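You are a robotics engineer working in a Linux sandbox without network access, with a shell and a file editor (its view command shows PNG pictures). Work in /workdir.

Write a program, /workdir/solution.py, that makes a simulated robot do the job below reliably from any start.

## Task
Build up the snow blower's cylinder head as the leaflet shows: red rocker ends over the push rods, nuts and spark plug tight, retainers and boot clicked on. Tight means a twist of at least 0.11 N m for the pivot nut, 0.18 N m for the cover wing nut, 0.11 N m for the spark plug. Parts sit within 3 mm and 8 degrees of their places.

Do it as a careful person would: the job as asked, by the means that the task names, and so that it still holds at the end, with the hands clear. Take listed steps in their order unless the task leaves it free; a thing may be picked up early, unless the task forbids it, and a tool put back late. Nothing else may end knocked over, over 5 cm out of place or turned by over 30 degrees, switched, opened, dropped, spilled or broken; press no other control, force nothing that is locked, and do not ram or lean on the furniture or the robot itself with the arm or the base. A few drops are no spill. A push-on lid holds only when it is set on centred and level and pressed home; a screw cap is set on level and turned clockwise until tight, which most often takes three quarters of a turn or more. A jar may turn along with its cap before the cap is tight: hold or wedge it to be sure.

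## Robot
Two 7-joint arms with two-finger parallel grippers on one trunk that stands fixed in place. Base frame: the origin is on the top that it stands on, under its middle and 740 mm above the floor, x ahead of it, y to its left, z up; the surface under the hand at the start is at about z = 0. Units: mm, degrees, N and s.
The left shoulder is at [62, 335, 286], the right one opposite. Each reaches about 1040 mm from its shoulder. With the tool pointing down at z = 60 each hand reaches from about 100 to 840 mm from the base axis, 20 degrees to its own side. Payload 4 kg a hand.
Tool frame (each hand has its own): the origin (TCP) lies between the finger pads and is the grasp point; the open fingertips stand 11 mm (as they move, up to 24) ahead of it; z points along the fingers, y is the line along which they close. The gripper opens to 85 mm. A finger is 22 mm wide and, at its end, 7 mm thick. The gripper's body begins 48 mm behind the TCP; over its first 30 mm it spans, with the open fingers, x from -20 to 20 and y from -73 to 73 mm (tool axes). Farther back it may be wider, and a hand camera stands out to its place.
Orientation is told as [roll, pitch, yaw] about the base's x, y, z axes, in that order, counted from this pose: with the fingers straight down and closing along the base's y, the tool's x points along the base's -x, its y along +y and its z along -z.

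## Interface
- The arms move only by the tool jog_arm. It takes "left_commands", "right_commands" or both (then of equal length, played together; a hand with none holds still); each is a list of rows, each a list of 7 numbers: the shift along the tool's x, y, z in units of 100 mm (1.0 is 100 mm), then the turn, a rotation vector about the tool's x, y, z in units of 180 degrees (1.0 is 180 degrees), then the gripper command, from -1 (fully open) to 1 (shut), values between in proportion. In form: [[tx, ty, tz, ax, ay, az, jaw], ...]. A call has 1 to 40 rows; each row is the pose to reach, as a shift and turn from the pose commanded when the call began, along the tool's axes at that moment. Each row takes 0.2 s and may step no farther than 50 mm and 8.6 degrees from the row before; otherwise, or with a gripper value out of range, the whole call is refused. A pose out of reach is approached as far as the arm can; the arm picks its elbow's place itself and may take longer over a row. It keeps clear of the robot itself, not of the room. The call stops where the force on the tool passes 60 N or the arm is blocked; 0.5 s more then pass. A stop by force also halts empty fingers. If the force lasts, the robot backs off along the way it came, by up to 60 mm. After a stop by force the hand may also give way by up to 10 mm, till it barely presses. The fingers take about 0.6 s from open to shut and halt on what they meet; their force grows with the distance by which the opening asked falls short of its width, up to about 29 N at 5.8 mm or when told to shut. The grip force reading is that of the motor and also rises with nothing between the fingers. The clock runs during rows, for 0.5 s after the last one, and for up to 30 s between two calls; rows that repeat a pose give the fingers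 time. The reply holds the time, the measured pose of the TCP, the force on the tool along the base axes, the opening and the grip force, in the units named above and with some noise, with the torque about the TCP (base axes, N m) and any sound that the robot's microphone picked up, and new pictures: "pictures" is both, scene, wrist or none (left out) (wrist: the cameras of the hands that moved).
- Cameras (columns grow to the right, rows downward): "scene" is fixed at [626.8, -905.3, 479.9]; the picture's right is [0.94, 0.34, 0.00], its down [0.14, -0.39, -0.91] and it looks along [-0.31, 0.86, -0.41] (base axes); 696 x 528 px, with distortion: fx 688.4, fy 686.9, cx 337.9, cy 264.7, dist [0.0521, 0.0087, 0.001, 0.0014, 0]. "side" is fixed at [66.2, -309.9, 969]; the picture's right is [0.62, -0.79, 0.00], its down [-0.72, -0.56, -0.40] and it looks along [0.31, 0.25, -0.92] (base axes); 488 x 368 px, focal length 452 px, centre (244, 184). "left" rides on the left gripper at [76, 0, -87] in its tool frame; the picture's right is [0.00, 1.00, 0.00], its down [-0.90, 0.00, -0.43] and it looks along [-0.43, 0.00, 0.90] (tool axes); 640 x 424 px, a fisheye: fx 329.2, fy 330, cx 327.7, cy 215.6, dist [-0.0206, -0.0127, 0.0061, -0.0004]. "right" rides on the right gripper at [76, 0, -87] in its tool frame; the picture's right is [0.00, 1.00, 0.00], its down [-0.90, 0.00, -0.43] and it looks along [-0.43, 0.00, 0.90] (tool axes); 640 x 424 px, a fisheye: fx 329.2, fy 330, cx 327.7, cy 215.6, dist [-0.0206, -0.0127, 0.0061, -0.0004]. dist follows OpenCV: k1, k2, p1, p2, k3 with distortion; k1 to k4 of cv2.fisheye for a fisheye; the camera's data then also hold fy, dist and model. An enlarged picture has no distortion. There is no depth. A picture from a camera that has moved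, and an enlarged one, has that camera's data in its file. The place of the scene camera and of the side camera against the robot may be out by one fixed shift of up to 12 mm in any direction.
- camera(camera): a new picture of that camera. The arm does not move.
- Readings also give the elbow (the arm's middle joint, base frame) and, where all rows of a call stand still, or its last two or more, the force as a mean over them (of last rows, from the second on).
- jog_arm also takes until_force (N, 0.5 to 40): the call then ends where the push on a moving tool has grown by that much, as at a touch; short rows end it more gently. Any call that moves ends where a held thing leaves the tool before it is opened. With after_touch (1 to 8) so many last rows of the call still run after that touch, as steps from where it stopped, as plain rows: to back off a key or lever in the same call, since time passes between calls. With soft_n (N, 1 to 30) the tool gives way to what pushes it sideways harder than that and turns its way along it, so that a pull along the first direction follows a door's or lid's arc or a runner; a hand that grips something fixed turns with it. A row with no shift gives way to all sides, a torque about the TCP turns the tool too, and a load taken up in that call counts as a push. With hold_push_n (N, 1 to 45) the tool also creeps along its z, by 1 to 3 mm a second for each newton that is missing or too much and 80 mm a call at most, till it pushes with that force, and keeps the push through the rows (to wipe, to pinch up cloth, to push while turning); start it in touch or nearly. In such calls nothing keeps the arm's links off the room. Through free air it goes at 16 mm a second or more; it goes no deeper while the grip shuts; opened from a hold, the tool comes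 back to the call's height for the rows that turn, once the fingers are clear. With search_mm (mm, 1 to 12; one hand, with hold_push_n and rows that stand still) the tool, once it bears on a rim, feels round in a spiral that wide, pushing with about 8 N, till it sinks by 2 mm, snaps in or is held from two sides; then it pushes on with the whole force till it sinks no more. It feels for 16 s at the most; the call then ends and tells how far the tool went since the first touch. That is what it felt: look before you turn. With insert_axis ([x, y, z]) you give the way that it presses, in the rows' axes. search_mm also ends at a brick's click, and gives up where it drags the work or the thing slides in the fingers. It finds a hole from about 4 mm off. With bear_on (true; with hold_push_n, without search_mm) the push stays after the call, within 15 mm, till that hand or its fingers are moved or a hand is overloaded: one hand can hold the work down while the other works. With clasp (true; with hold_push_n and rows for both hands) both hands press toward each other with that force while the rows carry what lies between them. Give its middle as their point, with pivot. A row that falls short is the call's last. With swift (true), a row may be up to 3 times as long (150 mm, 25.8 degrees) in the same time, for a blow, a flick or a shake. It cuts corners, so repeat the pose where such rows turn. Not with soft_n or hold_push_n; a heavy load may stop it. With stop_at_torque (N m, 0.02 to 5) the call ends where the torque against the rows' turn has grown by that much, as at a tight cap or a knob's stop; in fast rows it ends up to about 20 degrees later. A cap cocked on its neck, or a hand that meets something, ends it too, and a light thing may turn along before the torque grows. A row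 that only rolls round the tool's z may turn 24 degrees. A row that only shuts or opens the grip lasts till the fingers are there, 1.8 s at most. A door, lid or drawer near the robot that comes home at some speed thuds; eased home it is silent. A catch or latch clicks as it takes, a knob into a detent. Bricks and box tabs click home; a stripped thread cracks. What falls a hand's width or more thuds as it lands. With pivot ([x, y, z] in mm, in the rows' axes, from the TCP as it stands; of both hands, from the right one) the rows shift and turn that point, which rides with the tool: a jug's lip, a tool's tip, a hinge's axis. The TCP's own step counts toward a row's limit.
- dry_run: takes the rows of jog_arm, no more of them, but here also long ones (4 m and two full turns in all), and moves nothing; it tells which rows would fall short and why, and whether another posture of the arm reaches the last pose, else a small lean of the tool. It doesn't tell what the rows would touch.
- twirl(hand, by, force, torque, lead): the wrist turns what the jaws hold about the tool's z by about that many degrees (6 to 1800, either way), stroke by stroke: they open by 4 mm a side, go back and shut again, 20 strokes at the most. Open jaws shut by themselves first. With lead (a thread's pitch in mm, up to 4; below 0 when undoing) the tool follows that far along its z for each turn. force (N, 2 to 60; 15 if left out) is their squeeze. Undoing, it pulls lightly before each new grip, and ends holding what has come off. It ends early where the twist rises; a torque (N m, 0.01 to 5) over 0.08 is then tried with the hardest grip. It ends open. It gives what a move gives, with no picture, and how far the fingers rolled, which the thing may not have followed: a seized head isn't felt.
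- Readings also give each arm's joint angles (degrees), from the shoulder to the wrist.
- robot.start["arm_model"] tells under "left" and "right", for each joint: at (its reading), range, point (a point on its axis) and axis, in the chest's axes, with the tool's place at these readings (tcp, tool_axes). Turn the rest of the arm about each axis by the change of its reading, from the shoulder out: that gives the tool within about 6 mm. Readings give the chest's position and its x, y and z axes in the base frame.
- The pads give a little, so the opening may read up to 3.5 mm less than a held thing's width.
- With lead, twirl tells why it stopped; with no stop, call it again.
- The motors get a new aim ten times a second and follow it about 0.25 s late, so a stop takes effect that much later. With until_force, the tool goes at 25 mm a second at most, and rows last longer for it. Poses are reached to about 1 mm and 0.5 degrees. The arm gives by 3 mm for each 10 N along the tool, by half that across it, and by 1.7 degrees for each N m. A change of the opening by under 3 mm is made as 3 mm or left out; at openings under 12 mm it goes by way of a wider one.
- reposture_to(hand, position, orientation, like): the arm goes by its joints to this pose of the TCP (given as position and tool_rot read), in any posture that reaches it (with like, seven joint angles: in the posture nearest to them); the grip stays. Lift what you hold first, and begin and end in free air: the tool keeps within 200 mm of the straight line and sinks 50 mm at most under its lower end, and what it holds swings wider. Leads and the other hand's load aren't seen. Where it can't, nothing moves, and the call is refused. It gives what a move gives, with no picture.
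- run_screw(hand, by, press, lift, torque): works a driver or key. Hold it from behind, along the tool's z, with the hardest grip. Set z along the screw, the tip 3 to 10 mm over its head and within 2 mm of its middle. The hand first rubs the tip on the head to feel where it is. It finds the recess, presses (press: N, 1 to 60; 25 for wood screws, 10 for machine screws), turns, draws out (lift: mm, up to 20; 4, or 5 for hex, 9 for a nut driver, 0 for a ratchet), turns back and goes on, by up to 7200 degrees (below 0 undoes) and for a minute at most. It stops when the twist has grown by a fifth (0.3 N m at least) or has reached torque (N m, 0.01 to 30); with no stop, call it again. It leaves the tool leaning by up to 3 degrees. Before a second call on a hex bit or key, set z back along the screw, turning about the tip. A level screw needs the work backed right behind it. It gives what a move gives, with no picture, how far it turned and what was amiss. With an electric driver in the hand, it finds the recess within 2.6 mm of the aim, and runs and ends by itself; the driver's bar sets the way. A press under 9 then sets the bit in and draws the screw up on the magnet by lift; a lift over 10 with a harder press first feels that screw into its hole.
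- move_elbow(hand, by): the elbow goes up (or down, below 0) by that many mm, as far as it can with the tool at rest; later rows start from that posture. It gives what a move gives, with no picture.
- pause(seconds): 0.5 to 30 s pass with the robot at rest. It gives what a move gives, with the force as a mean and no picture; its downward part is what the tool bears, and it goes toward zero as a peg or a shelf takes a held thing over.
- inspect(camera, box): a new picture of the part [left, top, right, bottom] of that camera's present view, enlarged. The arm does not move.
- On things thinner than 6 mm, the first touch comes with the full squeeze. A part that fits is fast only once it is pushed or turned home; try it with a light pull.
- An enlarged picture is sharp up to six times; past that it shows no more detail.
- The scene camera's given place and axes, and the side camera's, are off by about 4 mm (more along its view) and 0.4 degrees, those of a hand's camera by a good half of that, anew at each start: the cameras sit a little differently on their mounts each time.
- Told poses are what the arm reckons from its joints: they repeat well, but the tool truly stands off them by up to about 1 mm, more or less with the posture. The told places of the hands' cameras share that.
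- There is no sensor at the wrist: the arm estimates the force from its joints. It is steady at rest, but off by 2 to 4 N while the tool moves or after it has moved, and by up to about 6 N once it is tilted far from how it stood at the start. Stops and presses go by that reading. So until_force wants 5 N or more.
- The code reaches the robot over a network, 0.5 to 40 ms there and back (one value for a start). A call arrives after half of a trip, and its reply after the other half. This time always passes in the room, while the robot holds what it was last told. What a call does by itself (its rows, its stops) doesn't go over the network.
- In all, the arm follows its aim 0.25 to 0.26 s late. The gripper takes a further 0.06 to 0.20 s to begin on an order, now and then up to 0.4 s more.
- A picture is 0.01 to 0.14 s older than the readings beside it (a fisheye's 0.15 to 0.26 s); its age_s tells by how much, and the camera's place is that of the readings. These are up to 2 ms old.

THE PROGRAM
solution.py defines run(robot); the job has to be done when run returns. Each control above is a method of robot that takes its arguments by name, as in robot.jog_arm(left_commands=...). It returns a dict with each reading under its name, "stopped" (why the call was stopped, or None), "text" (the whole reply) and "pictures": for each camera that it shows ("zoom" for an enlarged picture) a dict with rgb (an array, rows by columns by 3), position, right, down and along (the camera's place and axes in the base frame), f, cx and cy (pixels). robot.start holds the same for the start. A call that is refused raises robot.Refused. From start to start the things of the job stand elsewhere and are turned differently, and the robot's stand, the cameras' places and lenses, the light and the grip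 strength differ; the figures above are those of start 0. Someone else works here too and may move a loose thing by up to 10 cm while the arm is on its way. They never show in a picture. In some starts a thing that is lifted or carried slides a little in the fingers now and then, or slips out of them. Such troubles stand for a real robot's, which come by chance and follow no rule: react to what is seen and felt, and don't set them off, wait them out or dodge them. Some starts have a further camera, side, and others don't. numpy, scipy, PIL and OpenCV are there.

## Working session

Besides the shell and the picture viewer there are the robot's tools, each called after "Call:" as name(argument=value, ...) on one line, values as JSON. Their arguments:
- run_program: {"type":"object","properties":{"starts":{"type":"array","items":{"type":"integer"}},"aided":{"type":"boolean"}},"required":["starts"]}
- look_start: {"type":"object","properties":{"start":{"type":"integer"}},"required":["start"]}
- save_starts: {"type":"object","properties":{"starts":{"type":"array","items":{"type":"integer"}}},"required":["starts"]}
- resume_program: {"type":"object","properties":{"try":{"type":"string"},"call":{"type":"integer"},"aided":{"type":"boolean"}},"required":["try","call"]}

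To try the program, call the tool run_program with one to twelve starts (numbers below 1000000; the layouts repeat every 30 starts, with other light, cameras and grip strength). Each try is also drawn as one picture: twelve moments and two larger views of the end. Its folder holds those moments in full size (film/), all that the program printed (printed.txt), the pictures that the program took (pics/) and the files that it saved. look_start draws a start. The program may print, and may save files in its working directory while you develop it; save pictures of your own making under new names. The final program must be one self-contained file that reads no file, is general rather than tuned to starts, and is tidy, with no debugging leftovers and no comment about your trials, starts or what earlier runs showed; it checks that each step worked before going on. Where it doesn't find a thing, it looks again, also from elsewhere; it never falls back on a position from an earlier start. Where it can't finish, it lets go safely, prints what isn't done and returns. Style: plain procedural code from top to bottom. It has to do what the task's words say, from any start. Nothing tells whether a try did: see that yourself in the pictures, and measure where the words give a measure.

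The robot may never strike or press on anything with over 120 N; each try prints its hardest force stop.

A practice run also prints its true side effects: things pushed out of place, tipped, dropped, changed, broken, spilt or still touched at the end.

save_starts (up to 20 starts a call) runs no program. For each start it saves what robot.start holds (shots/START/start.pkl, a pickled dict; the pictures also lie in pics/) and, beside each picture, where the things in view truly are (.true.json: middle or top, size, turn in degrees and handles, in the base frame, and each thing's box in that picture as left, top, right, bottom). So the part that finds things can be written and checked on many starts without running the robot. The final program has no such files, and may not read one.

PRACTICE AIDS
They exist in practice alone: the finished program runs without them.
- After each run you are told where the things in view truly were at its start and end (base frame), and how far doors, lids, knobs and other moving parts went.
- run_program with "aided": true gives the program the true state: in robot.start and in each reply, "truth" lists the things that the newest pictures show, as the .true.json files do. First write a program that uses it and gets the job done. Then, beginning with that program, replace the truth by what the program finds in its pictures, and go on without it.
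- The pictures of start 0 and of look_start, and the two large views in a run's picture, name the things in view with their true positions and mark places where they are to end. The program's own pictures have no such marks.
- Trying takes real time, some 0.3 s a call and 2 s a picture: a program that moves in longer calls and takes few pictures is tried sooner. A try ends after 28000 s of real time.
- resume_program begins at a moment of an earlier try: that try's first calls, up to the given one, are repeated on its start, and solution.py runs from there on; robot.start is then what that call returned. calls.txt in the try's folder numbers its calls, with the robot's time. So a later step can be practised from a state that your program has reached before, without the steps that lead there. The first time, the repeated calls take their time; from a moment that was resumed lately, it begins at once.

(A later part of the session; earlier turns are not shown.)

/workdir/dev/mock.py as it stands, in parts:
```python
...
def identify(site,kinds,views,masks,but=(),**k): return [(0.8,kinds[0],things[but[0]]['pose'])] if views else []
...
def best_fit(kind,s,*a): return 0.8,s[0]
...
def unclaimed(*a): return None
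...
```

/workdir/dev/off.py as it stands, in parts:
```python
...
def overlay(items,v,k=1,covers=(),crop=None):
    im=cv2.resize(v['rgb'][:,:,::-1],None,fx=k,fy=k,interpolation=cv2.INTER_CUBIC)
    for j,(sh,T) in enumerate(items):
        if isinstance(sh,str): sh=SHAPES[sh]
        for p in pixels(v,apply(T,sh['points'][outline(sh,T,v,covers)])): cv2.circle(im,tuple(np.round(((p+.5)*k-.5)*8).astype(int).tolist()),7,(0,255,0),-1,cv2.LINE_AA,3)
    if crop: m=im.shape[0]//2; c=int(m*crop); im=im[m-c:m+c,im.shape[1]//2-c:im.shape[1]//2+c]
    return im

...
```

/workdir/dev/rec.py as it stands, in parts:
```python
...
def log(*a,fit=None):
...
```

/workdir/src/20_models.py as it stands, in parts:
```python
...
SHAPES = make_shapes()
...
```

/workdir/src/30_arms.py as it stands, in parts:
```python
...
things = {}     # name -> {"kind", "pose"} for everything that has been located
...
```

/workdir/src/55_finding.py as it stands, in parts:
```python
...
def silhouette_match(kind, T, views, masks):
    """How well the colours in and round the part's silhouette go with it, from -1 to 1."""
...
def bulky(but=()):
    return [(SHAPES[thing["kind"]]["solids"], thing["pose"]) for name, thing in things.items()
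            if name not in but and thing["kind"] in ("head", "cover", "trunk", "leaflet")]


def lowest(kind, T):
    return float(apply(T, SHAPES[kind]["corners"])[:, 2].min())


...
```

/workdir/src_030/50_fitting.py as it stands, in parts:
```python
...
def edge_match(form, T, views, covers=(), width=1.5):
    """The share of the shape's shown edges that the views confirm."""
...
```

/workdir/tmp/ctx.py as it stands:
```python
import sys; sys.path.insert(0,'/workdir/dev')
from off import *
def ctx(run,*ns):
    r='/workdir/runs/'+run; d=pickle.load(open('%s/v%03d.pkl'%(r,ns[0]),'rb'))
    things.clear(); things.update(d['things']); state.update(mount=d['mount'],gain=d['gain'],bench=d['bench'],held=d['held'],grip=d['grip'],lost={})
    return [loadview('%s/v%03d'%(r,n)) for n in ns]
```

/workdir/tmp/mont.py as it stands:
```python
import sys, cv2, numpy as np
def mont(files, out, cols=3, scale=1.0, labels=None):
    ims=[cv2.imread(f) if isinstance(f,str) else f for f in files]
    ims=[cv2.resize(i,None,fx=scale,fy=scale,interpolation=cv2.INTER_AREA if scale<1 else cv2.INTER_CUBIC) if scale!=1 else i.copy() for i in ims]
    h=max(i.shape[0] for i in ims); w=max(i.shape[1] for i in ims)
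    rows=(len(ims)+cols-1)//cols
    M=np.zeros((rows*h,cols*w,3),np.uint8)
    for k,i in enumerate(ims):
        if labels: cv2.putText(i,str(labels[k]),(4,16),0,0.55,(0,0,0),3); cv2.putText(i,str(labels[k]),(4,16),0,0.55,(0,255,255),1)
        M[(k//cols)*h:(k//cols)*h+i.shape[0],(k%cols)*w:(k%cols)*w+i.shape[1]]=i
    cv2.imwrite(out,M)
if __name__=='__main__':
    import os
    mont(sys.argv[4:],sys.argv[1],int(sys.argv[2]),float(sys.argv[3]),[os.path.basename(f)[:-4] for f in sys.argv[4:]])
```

```bash
cd /workdir; export OMP_NUM_THREADS=1; grep -h "^examine" runs/03[01]_*/log.txt | awk '{k=$2; s=$4; if($2=="wing"){k="wing";s=$5}; print k, s}' | sort | awk '{a[$1]=a[$1]" "$2} END{for(k in a) print k, a[k]}' | cut -c1-400; grep -n -B6 "^examine spring" runs/031_start204/log.txt | cut -c1-200 | head -70; cat dev/off.py; cat dev/rec.py
```

```text
rod  0.28 0.3 0.31 0.34 0.41 0.65 0.68 0.68 0.68 0.69 0.7 0.7 0.7 0.7 0.72 0.72 0.73 0.73 0.73 0.73 0.74 0.74 0.74 0.74 0.74 0.75 0.75 0.75 0.75 0.76 0.76 0.76 0.76 0.76 0.76 0.77 0.77 0.77 0.77 0.78 0.78 0.78 0.78 0.78 0.79 0.79 0.79 0.8 0.8 0.8 0.8 0.8 0.81 0.82
rocker  0 0.63 0.65 0.65 0.66 0.67 0.68 0.69 0.7 0.72 0.72 0.73 0.74 0.74 0.74 0.74 0.75 0.75 0.76 0.76 0.77 0.77 0.77 0.78 0.78 0.78 0.78 0.78 0.79 0.79 0.79 0.8 0.8 0.8 0.81 0.81 0.81 0.82 0.82 0.82 0.83 0.83 0.83 0.84 0.85 0.85 0.85 0.85 0.85 0.85 0.86 0.86 0.86 0.86 0.87 0.87 0.87 0.87 0.87 0.87 0.88 0.88 0.88 0.89 0.89 0.89 0.9 0.91 0.93
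nut  0.25 0.25 0.31 0.48 0.51 0.62 0.69 0.7 0.72 0.73 0.74 0.75 0.75 0.76 0.76 0.78 0.79 0.79 0.79 0.79 0.8 0.8 0.8 0.8 0.81 0.81 0.81 0.81 0.81 0.81 0.81 0.82 0.83 0.83 0.83 0.83 0.83 0.83 0.83 0.84 0.84 0.84 0.84 0.84 0.85 0.85 0.85 0.85 0.85 0.85 0.86 0.86 0.86 0.86 0.86 0.86 0.87 0.87 0.87 0.87 0.88 0.88 0.88 0.88 0.88 0.88 0.88 0.89 0.89 0.89 0.91
wing  0.67 0.7 0.74 0.76 0.77 0.77 0.8 0.8 0.8 0.81 0.83 0.84 0.84 0.86 0.87 0.87 0.88 0.88 0.89 0.9 0.9 0.91 0.92 0.92 0.94
retainer  0 0 0.61 0.61 0.65 0.66 0.66 0.67 0.67 0.67 0.68 0.69 0.7 0.71 0.71 0.72 0.73 0.73 0.73 0.74 0.74 0.74 0.75 0.76 0.76 0.76 0.76 0.76 0.76 0.76 0.76 0.77 0.77 0.78 0.78 0.78 0.78 0.78 0.78 0.78 0.79 0.79 0.79 0.8 0.8 0.8 0.8 0.81 0.81 0.82 0.82 0.82 0.82 0.82 0.82 0.82 0.82 0.82 0.83 0.83 0.83 0.83 0.83 0.83 0.83 0.83 0.84 0.85 0.86 0.86 0.86 0.86 0.86 0.86 0.87 0.87 0.88 0.89 0.9
spring  0 0 0 0.41 0.52 0.57 0.58 0.61 0.61 0.63 0.64 0.64 0.64 0.64 0.64 0.64 0.65 0.67 0.68 0.71 0.72 0.72 0.72 0.72 0.73 0.73 0.74 0.75 0.75 0.76 0.76 0.76 0.77 0.77 0.77 0.78 0.78 0.78 0.78 0.79 0.79 0.79 0.8 0.8 0.8 0.8 0.8 0.81 0.81 0.81 0.81 0.82 0.82 0.82 0.82 0.82 0.83 0.83 0.83 0.83 0.83 0.83 0.83 0.84 0.84 0.84 0.85 0.85 0.85 0.86 0.86 0.87 0.88 0.88 0.89
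boot  0 0 0.23 0.69 0.77 0.82 0.83 0.83 0.83 0.84 0.85 0.86 0.86 0.86 0.88 0.88 0.88 0.89 0.9 0.9 0.9 0.9 0.91 0.91 0.91 0.91 0.91 0.92 0.92 0.92 0.92 0.92 0.92 0.92 0.93 0.93 0.93 0.93 0.93 0.93 0.94 0.94 0.94 0.94 0.95 0.95 0.95 0.96 0.96 0.96 0.96 0.96 0.96 0.96 0.97 0.97 0.97 0.98 1.0
plug  0.66 0.67 0.69 0.71 0.71 0.72 0.72 0.73 0.74 0.74 0.74 0.75 0.75 0.76 0.76 0.76 0.76 0.76 0.76 0.77 0.77 0.77 0.77 0.78 0.78 0.78 0.79 0.79 0.8 0.8 0.8 0.8 0.8 0.8 0.81 0.81 0.81 0.81 0.81 0.81 0.82 0.82 0.82 0.82 0.82 0.82 0.82 0.82 0.83 0.83 0.84 0.84 0.84 0.84 0.84 0.84 0.85 0.85 0.86 0.86 0.88
cover  0.62 0.62 0.64 0.72 0.73 0.74 0.77 0.79 0.79 0.79 0.81 0.82 0.82 0.82 0.83 0.83 0.84 0.84 0.85 0.85 0.86 0.87
112-=====STEP 0 spring t 77.8 real 203
113-#38 jog_arm right {'right_commands': 16} t 85.7 p [126.3, -1.3, 110.8] r [-0.5, -38.0, 160.3] F [0.7, -1.3, -2.2] T [0.38, 0.29, 0.0] g 85.3 0.1 q [60, 33, 18, 123, -53, 60, -21] 
114-#39 inspect -> v016 0 spring
115-#40 jog_arm right {'right_commands': 31} t 92.9 p [120.6, 0.4, 113.7] r [-0.3, 13.7, -20.1] F [-1.3, -0.3, -2.4] T [0.09, -0.04, 0.06] g 85.3 0.0 q [60, 23, -9, 124, -18, 36, 106] 
116-#41 inspect -> v017 0 spring
117-alike spring [0.52]
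118:examine spring 1 0.52 (array([78.83, 15.25, 18.38]), array([ 0.44, -0.12,  0.89]))
--
178-#80 jog_arm right {'right_commands': 3} t 162.5 p [332.0, -365.1, 108.7] r [0.0, 0.3, 20.1] F [-2.5, -1.1, -3.4] T [0.21, -0.22, 0.08] g 36.8 0.1 q [31, 20, 48, 135, -27, 35, -121] 
179-#81 jog_arm right {'right_commands': 1} t 163.6 p [332.0, -365.2, 108.6] r [0.0, 0.3, 20.1] F [-2.4, -1.1, -3.4] T [0.2, -0.22, 0.09] g 85.3 0.1 q [31, 20, 48, 135, -27, 35, -121] 
180-#82 inspect -> v027 0 spring
181-#83 jog_arm right {'right_commands': 19} t 168.0 p [318.6, -373.3, 110.0] r [0.1, -12.1, 140.1] F [-2.7, -0.6, -1.3] T [0.27, -0.18, 0.09] g 85.3 0.0 q [-5, 21, 14, 127, -13, 45, -11] 
182-#84 inspect -> v028 0 spring
183-alike spring [0.41]
184:examine spring 1 0.41 (array([ 305.3 , -378.8 ,   17.66]), array([ 0.13, -0.1 ,  0.99]))
--
195-found spring 1 [ 301.62 -376.17   10.03] [ 0. -0.  1.]
196-#91 jog_arm right {'right_commands': 6} t 178.9 p [302.1, -372.5, 110.2] r [-0.3, -12.0, -99.8] F [-0.6, 0.0, 0.5] T [-0.07, -0.05, 0.23] g 85.3 0.1 q [7, 15, 3, 137, 20, 32, 59] 
197-#92 inspect -> v031 0 spring
198-#93 jog_arm right {'right_commands': 16} t 182.7 p [304.6, -378.3, 110.2] r [-0.1, -11.6, 160.0] F [-2.6, 0.3, -1.5] T [0.06, -0.33, 0.08] g 85.3 0.0 q [4, 21, 22, 129, -12, 44, 7] 
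199-#94 inspect -> v032 0 spring
200-alike spring [0.79]
201:examine spring 1 0.79 (array([ 301.88, -376.56,   10.41]), array([0., 0., 1.]))
--
219-#108 jog_arm right {'right_commands': 3} t 204.0 p [316.2, -372.0, 109.6] r [-0.1, -11.9, -180.0] F [-1.6, -0.4, -4.4] T [0.05, -0.14, 0.07] g 31.9 0.0 q [7, 22, 19, 126, -7, 45, 17] 
220-#109 jog_arm right {'right_commands': 1} t 205.1 p [315.9, -372.0, 109.9] r [-0.1, -11.9, -180.0] F [-1.2, 0.5, -3.4] T [-0.07, -0.1, 0.08] g 85.3 0.0 q [7, 22, 19, 126, -7, 45, 16] 
221-#110 inspect -> v035 0 spring
222-#111 jog_arm right {'right_commands': 16} t 208.9 p [312.2, -374.9, 111.2] r [-0.1, -12.0, 79.9] F [-0.7, -1.5, -1.0] T [0.36, 0.03, 0.12] g 85.3 0.0 q [5, 18, 36, 137, -36, 39, -40] 
223-#112 inspect -> v036 0 spring
224-alike spring [0.77]
225:examine spring 1 0.77 (array([ 314.68, -372.16,   10.82]), array([-0., -0.,  1.]))
--
258-#132 jog_arm right {'right_commands': 17} t 242.0 p [67.5, 79.4, 121.0] r [0.0, -12.0, -140.0] F [-1.9, 1.3, -0.7] T [-0.1, -0.17, 0.22] g 31.9 0.0 q [67, 35, -23, 100, 5, 55, -51] 
259-#133 jog_arm right {'right_commands': 1} t 243.3 p [67.4, 79.4, 121.1] r [0.0, -11.9, -140.0] F [-1.9, 1.3, -0.7] T [-0.11, -0.18, 0.21] g 85.3 0.1 q [67, 35, -23, 100, 5, 55, -51] 
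260-#134 inspect -> v043 1 spring
261-#135 jog_arm right {'right_commands': 10} t 245.9 p [64.3, 81.9, 121.8] r [0.1, -12.2, -80.0] F [-0.5, 0.4, -1.4] T [0.0, -0.08, 0.14] g 85.3 0.1 q [70, 40, -34, 96, 23, 65, -12] 
262-#136 inspect -> v044 1 spring
263-alike spring [0.83]
264:examine spring 2 0.83 (array([64.58, 77.31, 23.36]), array([-0., -0.,  1.]))
"""offline: the solution's code with recorded views"""
import sys,glob,pickle,os,time; sys.path.insert(0,'/workdir/tmp')
from mont import mont
for _f in sorted(glob.glob('/workdir/src/*.py')): exec(compile(open(_f).read(),_f,'exec'))
np.set_printoptions(precision=2,suppress=True,linewidth=200)
RUNS=sorted(glob.glob('/workdir/runs/008_*'),key=lambda r:int(r.split('start')[1]))
def metas(run):
    out=[]
    for f in sorted(glob.glob(run+'/v*.pkl')):
        d=pickle.load(open(f,'rb')); d['file']=f[:-4]; out.append(d)
    return out
def reset(): state['mount']={h:np.zeros(6) for h in HANDS}
reset()
def loadview(d):
    if isinstance(d,str): d={**pickle.load(open(d+'.pkl','rb')),'file':d}
    v=make_view({**d['pic'],'rgb':cv2.imread(d['file']+'.png')[:,:,::-1].copy()},d['hand'],d['tool'],d['gap']); v['file']=d['file']; v['tag']=d['tag']; return v
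def overlay(items,v,k=1,covers=(),crop=None):
    im=cv2.resize(v['rgb'][:,:,::-1],None,fx=k,fy=k,interpolation=cv2.INTER_CUBIC)
    for j,(sh,T) in enumerate(items):
        if isinstance(sh,str): sh=SHAPES[sh]
        for p in pixels(v,apply(T,sh['points'][outline(sh,T,v,covers)])): cv2.circle(im,tuple(np.round(((p+.5)*k-.5)*8).astype(int).tolist()),7,(0,255,0),-1,cv2.LINE_AA,3)
    if crop: m=im.shape[0]//2; c=int(m*crop); im=im[m-c:m+c,im.shape[1]//2-c:im.shape[1]//2+c]
    return im

KIND={'valve spring':'spring','spring retainer':'retainer','push rod':'rod','rocker arm':'rocker','pivot nut':'nut','valve cover':'cover','cover wing nut':'wing nut','spark plug':'plug','plug boot':'boot'}
def col(v,P):
    uv=pixels(v,P).round().astype(int); ok=((uv>0)&(uv<np.array(v['rgb'].shape[1::-1])-1)).all(1); return v['smooth'][uv[ok,1],uv[ok,0]]
def setup(r):
    cal=pickle.load(open('/workdir/dev/cal.pkl','rb')); M=metas(r); th=[d for d in M if d['tag']=='calib'][0]['things']
    things.clear(); things.update({k:dict(t) for k,t in th.items() if 'tilt' not in t}); state['gain']={}
    things['head']['pose']=cal[r,'right'][1]
    g=np.array([(x,y,0) for x in np.linspace(-1,1,30) for y in np.linspace(-1,1,30)])
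    for h in HANDS:
        state['mount'][h]=cal[r,h][0]
        c=np.concatenate([col(loadview(d),apply(cal[r,h][1],g*[80,55,0]+[0,0,52])) for d in M if d['hand']==h and d['tag']=='calib']); c=c[c.max(1)<240]
        state['gain'][h]=155/np.median(c,0)
    return M,{k:t for k,t in th.items() if 'tilt' in t}
def log(*a,fit=None): print(*a)
def bare():
    things.clear(); things['trunk']=dict(kind='trunk',pose=np.eye(4)); reset()
    for h in HANDS: things[h+' base']=dict(kind='arm base',pose=pose(None,shoulder(h)*[1,1,0]))


# ---- development only
import pickle, time
DBG={'n':0,'t0':time.time(),'tag':''}
_make_view=make_view
def make_view(picture,hand,tool,gap):
    v=_make_view(picture,hand,tool,gap); DBG['n']+=1; v['id']=DBG['n']
    name='v%03d'%DBG['n']; cv2.imwrite(name+'.png',picture['rgb'][:,:,::-1])
    pickle.dump(dict(pic={k:x for k,x in picture.items() if k!='rgb'},hand=hand,tool=tool,gap=gap,tag=DBG['tag'],grip=state.get('grip'),held=dict(state['held']),gain=state.get('gain'),mount=dict(state['mount']),clock=state['reading'].get('clock'),
        things={k:{a:b for a,b in t.items() if a!='views'} for k,t in things.items()},bench=state.get('bench'),truth=DBG.get('truth')),open(name+'.pkl','wb'))
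    return v
LOG=open('log.txt','w',buffering=1)
def log(*a,fit=None):
    print(*a,file=LOG)
    if fit:
        kind,T,views,covers=fit
        for v in views:
            im=v['rgb'][:,:,::-1].copy(); sh=SHAPES[kind]
            for p in pixels(v,apply(T,sh['points'][outline(sh,T,v,covers)])): cv2.circle(im,tuple(np.round(p*8).astype(int).tolist()),9,(0,255,0),-1,cv2.LINE_AA,3)
            cv2.imwrite('o%03d.jpg'%v['id'],im)
            d=pickle.load(open('v%03d.pkl'%v['id'],'rb')); d['fit']=(kind,T); pickle.dump(d,open('v%03d.pkl'%v['id'],'wb'))
np.set_printoptions(precision=2,suppress=True,linewidth=220)
_control=control
def control(name,**kw):
    DBG['calls']=DBG.get('calls',0)+1
    if time.time()-DBG['t0']>7500: raise RuntimeError('dev time cap')
    try: r=_control(name,**kw)
    except Exception as e:
        log('#%d'%DBG['calls'],name,'REFUSED',e); raise
    if r.get('truth'): DBG['truth']=r['truth']
    h=kw.get('hand') or kw.get('camera') or ('left' if 'left_commands' in kw else 'right' if 'right_commands' in kw else state['hand'])
    ex=[l for l in r['text'].split('\n') if not l.startswith(('clock','left_','right_','chest ','stops so far','hardest press')) and 'times; it has' not in l and 'joints allow a turn' not in l]
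    opt={k:(len(v) if k.endswith('commands') else v) for k,v in kw.items() if k not in('hand','camera','box')}
    if name=='inspect': log('#%d'%DBG['calls'],'inspect -> v%03d'%(DBG['n']+1),DBG['tag'])
    elif h+'_position' in r: log('#%d'%DBG['calls'],name,h,opt,'t',r['clock'],'p',r[h+'_position'],'r',r[h+'_tool_rot'],'F',r[h+'_contact_force'],'T',r[h+'_torque'],'g',r[h+'_finger_gap'],r[h+'_grasp_force'],'q',[round(x) for x in r[h+'_joint angles']],[e.replace('the force on the tool changed by as much as was asked; the commanded pose now lies on the row\'s line, as far along as the tool got','TOUCH') for e in ex] or '')
    else: log('#%d'%DBG['calls'],name,ex)
    return r
import base64, zlib
def checkpoint(tag):
    S={k:v for k,v in state.items() if k not in('robot','reading','lens')}
    S['lens']={h:{**{k:x for k,x in state['lens'][h].items() if k!='rgb'},'shape':state['lens'][h]['rgb'].shape} for h in HANDS}
    Th={k:{a:b for a,b in t.items() if a!='views'} for k,t in things.items()}
    pickle.dump((S,Th,DBG['calls'],DBG['n']),open('cp_%s.pkl'%tag,'wb')); log('CHECKPOINT',tag,DBG['calls'])
def restore(robot):
    S,Th,DBG['calls'],DBG['n']=pickle.loads(zlib.decompress(base64.b64decode(CP)))
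    for h in HANDS: S['lens'][h]['rgb']=np.zeros(S['lens'][h].pop('shape'),np.uint8)
    state.clear(); state.update(S); things.clear(); things.update(Th); state.update(robot=robot,reading=robot.start)
```

```bash
cd /workdir; export OMP_NUM_THREADS=1; cat > tmp/weak.py <<'E'
import sys; sys.path.insert(0,'/workdir/tmp')
from ctx import *
import re, off
off.log=lambda *a,**k:None
for f in sorted(sum([glob.glob('/workdir/runs/%s/log.txt'%r) for r in sys.argv[1:]],[])):
    run=f.split('/')[3]; last=[]
    for l in open(f):
        m=re.search(r'inspect -> v(\d+)',l)
        if m: last.append(int(m.group(1)))
        elif l.startswith('examine'):
            mm=re.match(r'examine (.*? \d) (\S+)',l); name=mm.group(1); s=float(mm.group(2)); kind=name[:-2]; ns=last[-2:]; last=[]
            if kind in('rod','cover') or len(ns)<2 or s>0.66 or s==0: continue
            views=ctx(run,*ns)
            if name not in things or lowest(kind,things[name]['pose'])>18: continue
            P=things[name]['pose']; middle=P[:3,3]; masks=[unclaimed(v,[name]) for v in views]
            site=(middle,SHAPES[kind]['radius']/2+8)
            a=identify(site,[kind],views,masks,[name]); b=best_fit(kind,[P],views,masks,bulky([name])); t=time.time(); c=identify(site,[kind],views,masks,[name],tries=10)
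            d=lambda s,T:'%.2f %s up %.2f'%(s,np.round(T[:3,3],1),T[2,2])
            print(run,name,ns,s,'| prior',np.round(middle,1),round(P[2,2],2),'| id',a and d(a[0][0],a[0][2]),'| from prior',d(*b),'| id10',c and d(c[0][0],c[0][2]),flush=True)
        elif not l.startswith(('#','alike','reposture','SWING')): last=[]
E
python3 tmp/weak.py '025_*' '030_*' '031_*' 2>&1 | cut -c1-260
```

```text
025_start126 nut 2 [121, 122] 0.57 | prior [ 401.  -179.4    6.3] 1.0 | id 0.57 [ 401.8 -181.2   17.8] up 1.00 | from prior 0.76 [ 401.9 -181.3    6.6] up 1.00 | id10 0.76 [ 401.9 -181.3    6.6] up 1.00
025_start127 spring 2 [24, 25] 0.65 | prior [133.2 -79.3   9.8] 0.0 | id 0.65 [132.7 -80.   10. ] up -0.00 | from prior 0.65 [132.7 -80.   10. ] up -0.00 | id10 0.65 [132.7 -80.   10. ] up -0.00
025_start127 wing nut 1 [153, 154] 0.25 | prior [ 459.  -345.3   21.1] 1.0 | id 0.25 [ 453.7 -337.4    9.1] up 1.00 | from prior 0.27 [ 458.9 -345.8   20.8] up 1.00 | id10 0.25 [ 453.7 -337.4    9.1] up 1.00
025_start131 rocker 2 [83, 84] 0.58 | prior [290.   78.    7.1] -0.0 | id 0.58 [290.3  77.9   7. ] up -0.00 | from prior 0.58 [290.3  77.9   7. ] up -0.00 | id10 0.58 [290.3  77.9   7. ] up -0.00
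025_start132 retainer 2 [42, 43] 0.66 | prior [88.8 -5.1 10.7] 0.56 | id 0.66 [89.  -5.  11.6] up 0.58 | from prior 0.66 [89.  -5.  11.6] up 0.58 | id10 0.66 [89.  -5.  11.6] up 0.58
025_start135 rocker 2 [75, 76] 0.65 | prior [273.5  20.3   6.5] -0.0 | id 0.65 [274.3  19.3   7.2] up -0.00 | from prior 0.65 [274.3  19.3   7.2] up -0.00 | id10 0.65 [274.3  19.3   7.2] up -0.00
025_start138 nut 2 [115, 116] 0.25 | prior [ 217.  -128.9   18.7] 1.0 | id 0.25 [ 209.4 -134.7   20.1] up -0.00 | from prior 0.25 [ 216.2 -129.4   18.1] up 1.00 | id10 0.25 [ 209.8 -133.3   20.1] up -0.00
025_start146 retainer 1 [39, 40] 0.6 | prior [ 79.6 -17.5   3.8] 1.0 | id 0.60 [ 80.3 -19.4   4.5] up 1.00 | from prior 0.59 [ 80.3 -19.4   4.5] up 1.00 | id10 0.60 [ 80.3 -19.4   4.5] up 1.00
025_start146 retainer 1 [57, 58] 0.61 | prior [ 529.3 -525.1   11. ] 0.0 | id 0.61 [ 536.2 -527.4   10.5] up -0.00 | from prior 0.33 [ 529.1 -526.4   10.9] up 0.00 | id10 0.61 [ 536.2 -527.4   10.5] up -0.00
030_start150 retainer 2 [45, 46] 0.65 | prior [79.9 17.1 15.8] 1.0 | id 0.65 [80.6 17.2 16.7] up 1.00 | from prior 0.65 [80.5 17.2 16.6] up 1.00 | id10 0.65 [80.6 17.2 16.7] up 1.00
030_start153 rocker 2 [81, 82] 0.66 | prior [366.2 -18.5   7.3] -0.0 | id 0.66 [366.8 -18.5   9.1] up -0.00 | from prior 0.65 [366.8 -18.6   9.1] up -0.00 | id10 0.66 [366.8 -18.5   9.1] up -0.00
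030_start154 spring 2 [24, 25] 0.57 | prior [ 64.9 -13.   10. ] -0.0 | id 0.57 [ 67.4 -13.8  21.8] up -0.00 | from prior 0.63 [ 66.  -13.   10.3] up -0.00 | id10 0.57 [ 67.4 -13.8  21.8] up -0.00
030_start154 spring 2 [27, 28] 0.64 | prior [ 67.4 -13.8  21.8] -0.0 | id 0.64 [ 73.1 -18.8  21.9] up -0.00 | from prior 0.27 [ 67.1 -13.2  21.8] up -0.00 | id10 0.64 [ 73.1 -18.8  21.9] up -0.00
030_start154 spring 2 [32, 33] 0.64 | prior [ 71.8 -18.5  22. ] -0.0 | id 0.63 [ 65.9 -13.1   9.6] up -0.00 | from prior 0.35 [ 71.  -17.7  21.9] up 0.00 | id10 0.64 [ 65.9 -13.1   9.7] up -0.00
030_start154 spring 2 [36, 37] 0.61 | prior [ 66.2 -47.6   9.9] -0.0 | id 0.65 [ 58.9 -38.3  10.4] up -0.00 | from prior 0.13 [ 66.3 -47.5  10. ] up 0.00 | id10 0.65 [ 58.9 -38.3  10.4] up -0.00
030_start154 spring 2 [44, 45] 0.64 | prior [  93.5 -157.1    9.8] -0.0 | id 0.64 [  93.5 -156.7   10. ] up 0.00 | from prior 0.64 [  93.4 -156.8    9.8] up -0.00 | id10 0.64 [  93.5 -156.7   10. ] up 0.00
030_start159 nut 1 [103, 104] 0.25 | prior [256.6 -47.3  18.9] 1.0 | id 0.25 [263.1 -42.3  18.1] up 1.00 | from prior 0.25 [255.7 -47.3  18.1] up 1.00 | id10 0.25 [263.1 -42.3  18.1] up 1.00
030_start160 rocker 2 [76, 77] 0.65 | prior [ 91.3 209.2   7. ] -0.0 | id 0.65 [ 91.5 208.3   7.4] up -0.00 | from prior 0.65 [ 91.5 208.3   7.4] up -0.00 | id10 0.65 [ 91.5 208.3   7.4] up -0.00
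030_start163 spring 2 [24, 25] 0.64 | prior [104.3 -41.6  10. ] -0.0 | id 0.64 [104.5 -41.5  10.4] up -0.00 | from prior 0.64 [104.5 -41.5  10.3] up -0.00 | id10 0.64 [104.5 -41.5  10.4] up -0.00
030_start163 retainer 1 [40, 41] 0.61 | prior [ 289.3 -288.8    3.9] 1.0 | id 0.61 [ 290.5 -287.8    4.1] up 1.00 | from prior 0.60 [ 290.4 -287.8    4.1] up 1.00 | id10 0.61 [ 290.4 -287.8    4.1] up 1.00
030_start163 retainer 2 [74, 75] 0.61 | prior [ 431.  -487.4    3.9] 1.0 | id 0.61 [ 430.1 -487.2    4.2] up 1.00 | from prior 0.61 [ 430.1 -487.2    4.2] up 1.00 | id10 0.61 [ 430.1 -487.2    4.2] up 1.00
030_start167 spring 1 [16, 17] 0.63 | prior [192.1 197.2  10.1] -0.0 | id 0.63 [192.8 196.7  10.2] up 0.00 | from prior 0.63 [192.8 196.7  10.2] up -0.00 | id10 0.63 [192.8 196.7  10.2] up 0.00
030_start171 plug 1 [144, 145] 0.66 | prior [ 530.3 -525.5   29.8] 1.0 | id 0.66 [ 529.7 -524.8   30.1] up 1.00 | from prior 0.66 [ 529.7 -524.8   30.1] up 1.00 | id10 0.66 [ 529.7 -524.8   30.1] up 1.00
031_start184 spring 1 [16, 17] 0.65 | prior [ 65.1 -12.2  10. ] 0.0 | id 0.65 [ 66.4 -12.2  10. ] up 0.00 | from prior 0.60 [ 66.3 -12.4  10.2] up 0.00 | id10 0.65 [ 66.4 -12.2  10. ] up 0.00
031_start184 spring 1 [26, 27] 0.64 | prior [ 66.4 -12.2  10. ] 0.0 | id 0.64 [ 66.2 -12.7  10.5] up 0.00 | from prior 0.64 [ 66.2 -12.7  10.5] up 0.00 | id10 0.64 [ 66.2 -12.7  10.5] up 0.00
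031_start184 spring 1 [32, 33] 0.58 | prior [ 54.7 -40.6   9.9] -0.0 | id 0.58 [ 53.3 -41.    9.8] up -0.00 | from prior 0.60 [ 53.9 -41.3  10.2] up -0.00 | id10 0.58 [ 53.3 -41.    9.8] up -0.00
031_start184 spring 1 [36, 37] 0.61 | prior [  84.4 -144.1   10. ] 0.0 | id 0.61 [  81.1 -134.     9.6] up -0.00 | from prior 0.11 [  84.3 -144.5   10. ] up 0.00 | id10 0.61 [  81.1 -134.     9.6] up -0.00
031_start184 nut 2 [128, 129] 0.62 | prior [169.  110.5  20. ] 0.0 | id 0.62 [173.1 110.3  20.9] up 0.37 | from prior 0.80 [173.5 110.1  20.6] up 0.00 | id10 0.75 [173.5 110.   20.4] up -0.00
031_start190 retainer 1 [32, 33] 0.66 | prior [119.  124.2  15.5] 1.0 | id 0.66 [118.4 124.9  17.1] up 1.00 | from prior 0.66 [118.5 124.9  17. ] up 1.00 | id10 0.66 [118.4 124.9  17.1] up 1.00
031_start190 rocker 2 [76, 77] 0.63 | prior [ 92.5 208.    6.4] -0.0 | id 0.63 [ 91.7 208.2   6.8] up -0.00 | from prior 0.63 [ 91.7 208.2   6.8] up -0.00 | id10 0.63 [ 91.7 208.2   6.8] up -0.00
031_start193 spring 2 [24, 25] 0.64 | prior [102.6 -43.   10.2] -0.0 | id 0.64 [103.6 -43.   10. ] up -0.00 | from prior 0.64 [103.6 -43.1  10. ] up -0.00 | id10 0.64 [103.6 -43.   10. ] up -0.00
031_start193 retainer 1 [40, 41] 0.66 | prior [ 283.5 -288.8    3.9] 1.0 | id 0.66 [ 284.7 -287.7    4.1] up 1.00 | from prior 0.66 [ 284.7 -287.7    4.1] up 1.00 | id10 0.66 [ 284.7 -287.7    4.1] up 1.00
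031_start199 boot 1 [183, 184] 0.23 | prior [ 505.4 -266.1    9.3] 0.0 | id 0.23 [ 494.8 -260.2   21.7] up 0.00 | from prior 0.05 [ 503.6 -267.7   11. ] up -0.00 | id10 0.24 [ 497.1 -260.3   10. ] up -0.00
031_start203 rocker 2 [94, 95] 0.65 | prior [282.6  54.3  18. ] 0.93 | id 0.65 [282.9  54.5  17.5] up 0.94 | from prior 0.65 [282.9  54.5  17.5] up 0.94 | id10 0.65 [282.9  54.5  17.5] up 0.94
031_start204 spring 1 [16, 17] 0.52 | prior [82.2 14.2 22.2] 1.0 | id 0.52 [78.8 15.2 18.4] up 0.89 | from prior 0.51 [81.8 14.3 22.9] up 1.00 | id10 0.52 [78.8 15.2 18.4] up 0.89
031_start204 spring 1 [27, 28] 0.41 | prior [ 315.8 -371.1   10.6] 1.0 | id 0.41 [ 305.3 -378.8   17.7] up 0.99 | from prior 0.02 [ 317.2 -371.    10.6] up 1.00 | id10 0.41 [ 305.3 -378.8   17.7] up 0.99
031_start204 nut 2 [130, 131] 0.25 | prior [ 289.5 -312.5    7. ] 1.0 | id 0.25 [ 287.2 -321.5   18.1] up 1.00 | from prior 0.24 [ 289.1 -312.3    6.3] up 1.00 | id10 0.25 [ 287.7 -320.3   20.1] up -0.00
031_start208 nut 2 [119, 120] 0.31 | prior [ 478.6 -441.4   17.6] 1.0 | id 0.31 [ 471.8 -447.8   21.7] up 0.23 | from prior 0.26 [ 477.8 -442.8   18.1] up 1.00 | id10 0.31 [ 471.8 -447.8   21.7] up 0.23
```

```bash
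cd /workdir; export OMP_NUM_THREADS=1; cat > tmp/v204.py <<'E'
import sys; sys.path.insert(0,'/workdir/tmp')
from ctx import *
views=ctx('031_start204',16,17)
name='spring 1';kind='spring'
P=things[name]['pose']; masks=[unclaimed(v,[name]) for v in views]
s,T=best_fit(kind,[P],views,masks,bulky([name]))
print(s,silhouette_match(kind,T,views,masks),edge_match(SHAPES[kind],T,views,bulky([name]),2))
ims=[overlay([(kind,T)],v) for v in views]+[cv2.cvtColor((m*255).astype(np.uint8),cv2.COLOR_GRAY2BGR) for m in masks]
cv2.imwrite('tmp/a.png',np.vstack([np.hstack([cv2.resize(i,(400,400)) for i in ims[:2]]),np.hstack([cv2.resize(i,(400,400)) for i in ims[2:]])]))
E
python3 tmp/v204.py; cat src/50_fitting.py src/40_cameras.py
```

```text
alike spring [0.51]
0.5072009908675726 0.44866583012269673 0.44961176994482077


# --------------------------------------------------------------------------------------
# Fitting a shape's edges to the edges in views
# --------------------------------------------------------------------------------------


def outline(form, T, view, covers=()):
    """Indices of the shape's edge points that the view shows. Covers are (solids, pose) that may hide them."""
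    eye = apply(inv(T), eye_of(view))
    first, second = [((eye - form["points"]) * form[side]).sum(axis=1) > 0 for side in ("n1", "n2")]
    shown = np.flatnonzero((first != second) | (first & form["sharp"]))
    at = pixels(view, apply(T, form["points"][shown]))
    shown = shown[((at > 3) & (at < np.array(view["rgb"].shape[1::-1]) - 4)).all(axis=1)]
    for solids, place in [(form["solids"], T), *covers]:
        to_cover = inv(place)
        shown = shown[~hidden_by(solids, apply(to_cover @ T, form["points"][shown]), apply(to_cover, eye_of(view)))]
    return shown


def edge_evidence(form, T, view, reach, covers=()):
    """For each shown edge point, the strength and offset of the picture's edges across it."""
    shown = outline(form, T, view, covers)
    points = apply(T, form["points"][shown])
    at = pixels(view, points)
    along = unit(pixels(view, points + 0.01 * form["along"][shown] @ T[:3, :3].T) - at)
    across = along[:, ::-1] * (-1, 1)
    steps = np.arange(-reach - 2, reach + 3)
    profile = np.zeros((len(shown), len(steps), 3), np.float32)
    for aside in (-2, 0, 2) if len(shown) else ():
        probes = (at + aside * along)[:, None] + steps[:, None] * across[:, None]
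        profile += cv2.remap(view["smooth"], probes.astype(np.float32), None, cv2.INTER_LINEAR,
                             borderMode=cv2.BORDER_REPLICATE) / 3
    slope = np.linalg.norm(profile[:, 2:] - profile[:, :-2], axis=2) / (profile.mean(axis=(1, 2))[:, None] + 20)
    before, here, after = slope[:, :-2], slope[:, 1:-1], slope[:, 2:]
    return {"points": points, "across": across, "weight": form["weight"][shown], "shown": shown,
            "strength": np.where((here > before) & (here >= after), here ** 2 / (here ** 2 + 0.12 ** 2), 0),
            "offset": steps[2:-2] + np.clip(0.5 * (before - after) / np.minimum(before - 2 * here + after, -1e-9), -0.5, 0.5)}


def edge_motion(view, evidence):
    """How the edge points move across their edges per mm that they move in the camera's axes, and their places."""
    local = apply(inv(view["pose"]), evidence["points"])
    across = evidence["across"]
    return np.c_[across, -(across * local[:, :2]).sum(axis=1) / local[:, 2]] * view["f"] / local[:, 2:], local


def pose_slopes(view, evidence, origin):
    slopes = edge_motion(view, evidence)[0] @ view["pose"][:3, :3].T
    return np.c_[slopes, np.radians(np.cross(evidence["points"] - origin, slopes))]


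def camera_slopes(view, evidence):
    slopes, local = edge_motion(view, evidence)
    return np.c_[-slopes, -np.radians(np.cross(local, slopes))]


def settle(slopes, evidence, reach, firmness, pull):
    """The step that lays the edge points on the picture's edges, with the prior (firmness, pull)."""
    strength, offset, weight = [np.concatenate([e[key] for e in evidence]) for key in ("strength", "offset", "weight")]
    step = np.zeros(slopes.shape[1])
    for width in np.geomspace(reach / 2, max(0.8, reach / 8), 8):
        match = strength * np.exp(-0.5 * ((offset - (slopes @ step)[:, None]) / width) ** 2)
        total = match.sum(axis=1) + 1e-9
        trust = 0.2 * weight * total / (total + 0.25) / width ** 2
        step = np.linalg.solve(slopes.T @ (slopes * trust[:, None]) + firmness,
                               slopes.T @ (trust * (match * offset).sum(axis=1) / total) + firmness @ pull)
    return step


def firmness_of(spread, axes=np.eye(3)):
    """The prior for a pose that may be off by this spread of shift and turn along the axes."""
    both = np.kron(np.eye(2), axes[:3, :3])
    return both @ np.diag(np.array(spread, float) ** -2) @ both.T


def refine(form, T, views, firmness, reaches=(16, 8, 4), covers=(), guess=None):
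    """Moves the pose until the shape's edges lie on the edges in the views."""
    guess = T if guess is None else guess
    for reach in reaches:
        evidence = [edge_evidence(form, T, view, reach, covers) for view in views]
        slopes = np.concatenate([pose_slopes(view, e, T[:3, 3]) for view, e in zip(views, evidence)])
        T = nudged(T, settle(slopes, evidence, reach, firmness, step_between(T, guess)))
    return T


def edge_match(form, T, views, covers=(), width=1.5):
    """The share of the shape's shown edges that the views confirm."""
    confirmed = total = 0
    for view in views:
        e = edge_evidence(form, T, view, int(3 * width), covers)
        confirmed += e["weight"] @ (e["strength"] * np.exp(-0.5 * (e["offset"] / width) ** 2)).max(axis=1)
        total += e["weight"].sum()
    return float(confirmed / (total + 3))


def calibrate(hand, T, views, covers=()):
    """Finds the error of the hand camera's mount from views of the head. Gives the head's pose."""
    guess, slack = T, np.zeros((len(views), 6))
    firmness = np.diag(np.r_[10, 10, 0.1, 0.03, 0.03, 5, 1.8, 1.8, 3.5, 0.2, 0.2, 0.2,
                             np.tile([0.25] * 3 + [0.04] * 3, len(views))] ** -2)
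    for reach in (16, 10, 6, 4, 16, 10, 6, 4, 4):
        posed = [aligned(view, extra) for view, extra in zip(views, slack)]
        evidence = [edge_evidence(SHAPES["head"], T, view, reach, covers) for view in posed]
        rows = []
        for i, (view, e) in enumerate(zip(posed, evidence)):
            own = camera_slopes(view, e)
            rows.append(np.c_[pose_slopes(view, e, T[:3, 3]), own, np.kron(np.eye(len(views))[i], own)])
        step = settle(np.concatenate(rows), evidence, reach, firmness,
                      np.r_[step_between(T, guess), -state["mount"][hand], -slack.ravel()])
        T = nudged(T, step[:6])
        state["mount"][hand] = state["mount"][hand] + step[6:12]
        slack += step[12:].reshape(-1, 6)
    return levelled(T)


# --------------------------------------------------------------------------------------
# Pictures. A view is an enlarged, undistorted picture of a hand camera with that camera's pose.
# --------------------------------------------------------------------------------------

CAMERA = pose(np.column_stack([Y, unit([-0.9026, 0, -0.4305]), unit([-0.4305, 0, 0.9026])]), (76, 0, -87))
PROBES = np.array([(0, 0, 0), (9, 0, 0), (-9, 0, 0), (0, 9, 0), (0, -9, 0)])


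def mount(hand):
    """The camera's pose on the hand, with the correction found by calibration."""
    return CAMERA @ nudged(np.eye(4), state["mount"][hand])


def fisheye_pixels(hand, rays):
    lens = state["lens"][hand]
    off_axis = np.hypot(rays[:, 0], rays[:, 1]) + 1e-9
    theta = np.arctan2(off_axis, rays[:, 2])
    bent = theta * np.polyval([*lens["dist"][::-1], 1], theta ** 2)
    return rays[:, :2] * (bent / off_axis)[:, None] * (lens["f"], lens["fy"]) + (lens["cx"], lens["cy"])


def snap(hand, target, radius):
    """A view of the ball of this radius round the target."""
    middle = apply(inv(tool_pose(hand) @ mount(hand)), target)
    u, v = fisheye_pixels(hand, middle[None])[0]
    half = max(36, state["lens"][hand]["f"] * np.arctan(radius / norm(middle)))
    height, width = state["lens"][hand]["rgb"].shape[:2]
    u, v = np.clip(u, 0, width), np.clip(v, 0, height)
    box = [int(max(0, u - half)), int(max(0, v - half)), int(min(width, u + half)), int(min(height, v + half))]
    picture = control("inspect", camera=hand, box=box)["pictures"]["zoom"]
    return make_view(picture, hand, tool_pose(hand), finger_gap(hand))


def make_view(picture, hand, tool, gap):
    return aligned({"hand": hand, "tool": tool, "gap": gap, "f": picture["f"], "rgb": picture["rgb"],
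                    "centre": np.array([picture["cx"], picture["cy"]]),
                    "smooth": cv2.GaussianBlur(picture["rgb"].astype(np.float32), (0, 0), 0.8)})


def aligned(view, slack=np.zeros(6)):
    """The view with its camera's pose as the latest calibration has it."""
    return {**view, "pose": view["tool"] @ mount(view["hand"]) @ nudged(np.eye(4), slack)}


def pixels(view, points):
    local = apply(inv(view["pose"]), points)
    return local[..., :2] / np.maximum(local[..., 2:], 1) * view["f"] + view["centre"]


def eye_of(view):
    return view["pose"][:3, 3]


def sight_is_clear(eye, target, but=()):
    for name, thing in things.items():
        if name not in but and thing["kind"] in ("head", "cover", "trunk", "leaflet", "arm base"):
            to_thing = inv(thing["pose"])
            if hidden_by(SHAPES[thing["kind"]]["solids"], apply(to_thing, target + PROBES), apply(to_thing, eye)).any():
                return False
    return True


def viewpoints(hand, target, distance, leans, but):
    """Free tool poses from which the camera sees the target a little above its picture's middle."""
    cloud = obstacles(but=[state["held"][hand]], around=target, radius=distance + 300)[::3]
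    sight = CAMERA[:3, :3] @ unit([0, -0.14, 1])
    found = []
    for lean in leans:
        for yaw in range(0, 360, 20):
            R = turn(Z * yaw) @ turn(Y * lean) @ DOWN
            eye = target - distance * R @ sight
            T = pose(R, eye - R @ CAMERA[:3, 3])
            before_trunk = min(T[0, 3], T[0, 3] - WRIST * T[0, 2]) > (min(30, 2 * target[0] - 30) if distance < 350 else 30)
            if (before_trunk and reach_margin(hand, T) > 8 and pose_is_free(hand, T, cloud, margin=18)
                    and sight_is_clear(eye, target, but) and not among(T, state["shunned"], 40, 25)):
                found.append(T)
    return found


def effort(hand, T):
    """About how many seconds the hand needs to get there."""
    now = tool_pose(hand)
    return max(norm(T[:3, 3] - now[:3, 3]) / 220, abs(roll_of(hand, T) - roll_of(hand, now)) / 42)


def sight_from(T, target):
    return target - apply(T, CAMERA[:3, 3])


def widest_angle(sights):
    return max([angle(a, b) for a in sights for b in sights], default=0)


def pick_viewpoints(hand, target, candidates, count, apart, seen_from=()):
    """Viewpoints that are near at hand and whose lines of sight lie about this many degrees apart."""
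    chosen, sights = [], [target - eye for eye in seen_from]
    while candidates and len(chosen) < count:
        best = min(candidates, key=lambda T: effort(hand, T)
                   + 0.5 * sum(max(0, apart - angle(sight_from(T, target), s)) for s in sights))
        candidates = [T for T in candidates if T is not best]
        chosen.append(best)
        sights.append(sight_from(best, target))
    return chosen


def look_at(hand, target, radius, distance, count=2, but=(), seen_from=()):
    """Views of the ball round the target from up to this many sides."""
    candidates = []
    for leans in ((-12, 0, 14, 28), (-38, -26, 48)) if distance < 350 else ((0, 14, 28, 40),):
        candidates += viewpoints(hand, target, distance, leans, but)
        chosen = pick_viewpoints(hand, target, candidates, count, 38 if distance < 350 else 25, seen_from)
        if widest_angle([sight_from(T, target) for T in chosen] + [target - eye for eye in seen_from]) > 28:
            break
    chosen.sort(key=lambda T: roll_of(hand, T))
    if chosen and effort(hand, chosen[-1]) < effort(hand, chosen[0]):
        chosen.reverse()
    views = []
    for T in chosen:
        try:
            travel(hand, T, opening=OPEN)
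            views.append(snap(hand, target, radius))
        except (Trouble, state["robot"].Refused) as error:
            log("SHUNNED", error, T[:3, 3])
            state["shunned"].append(T)
    return views
```

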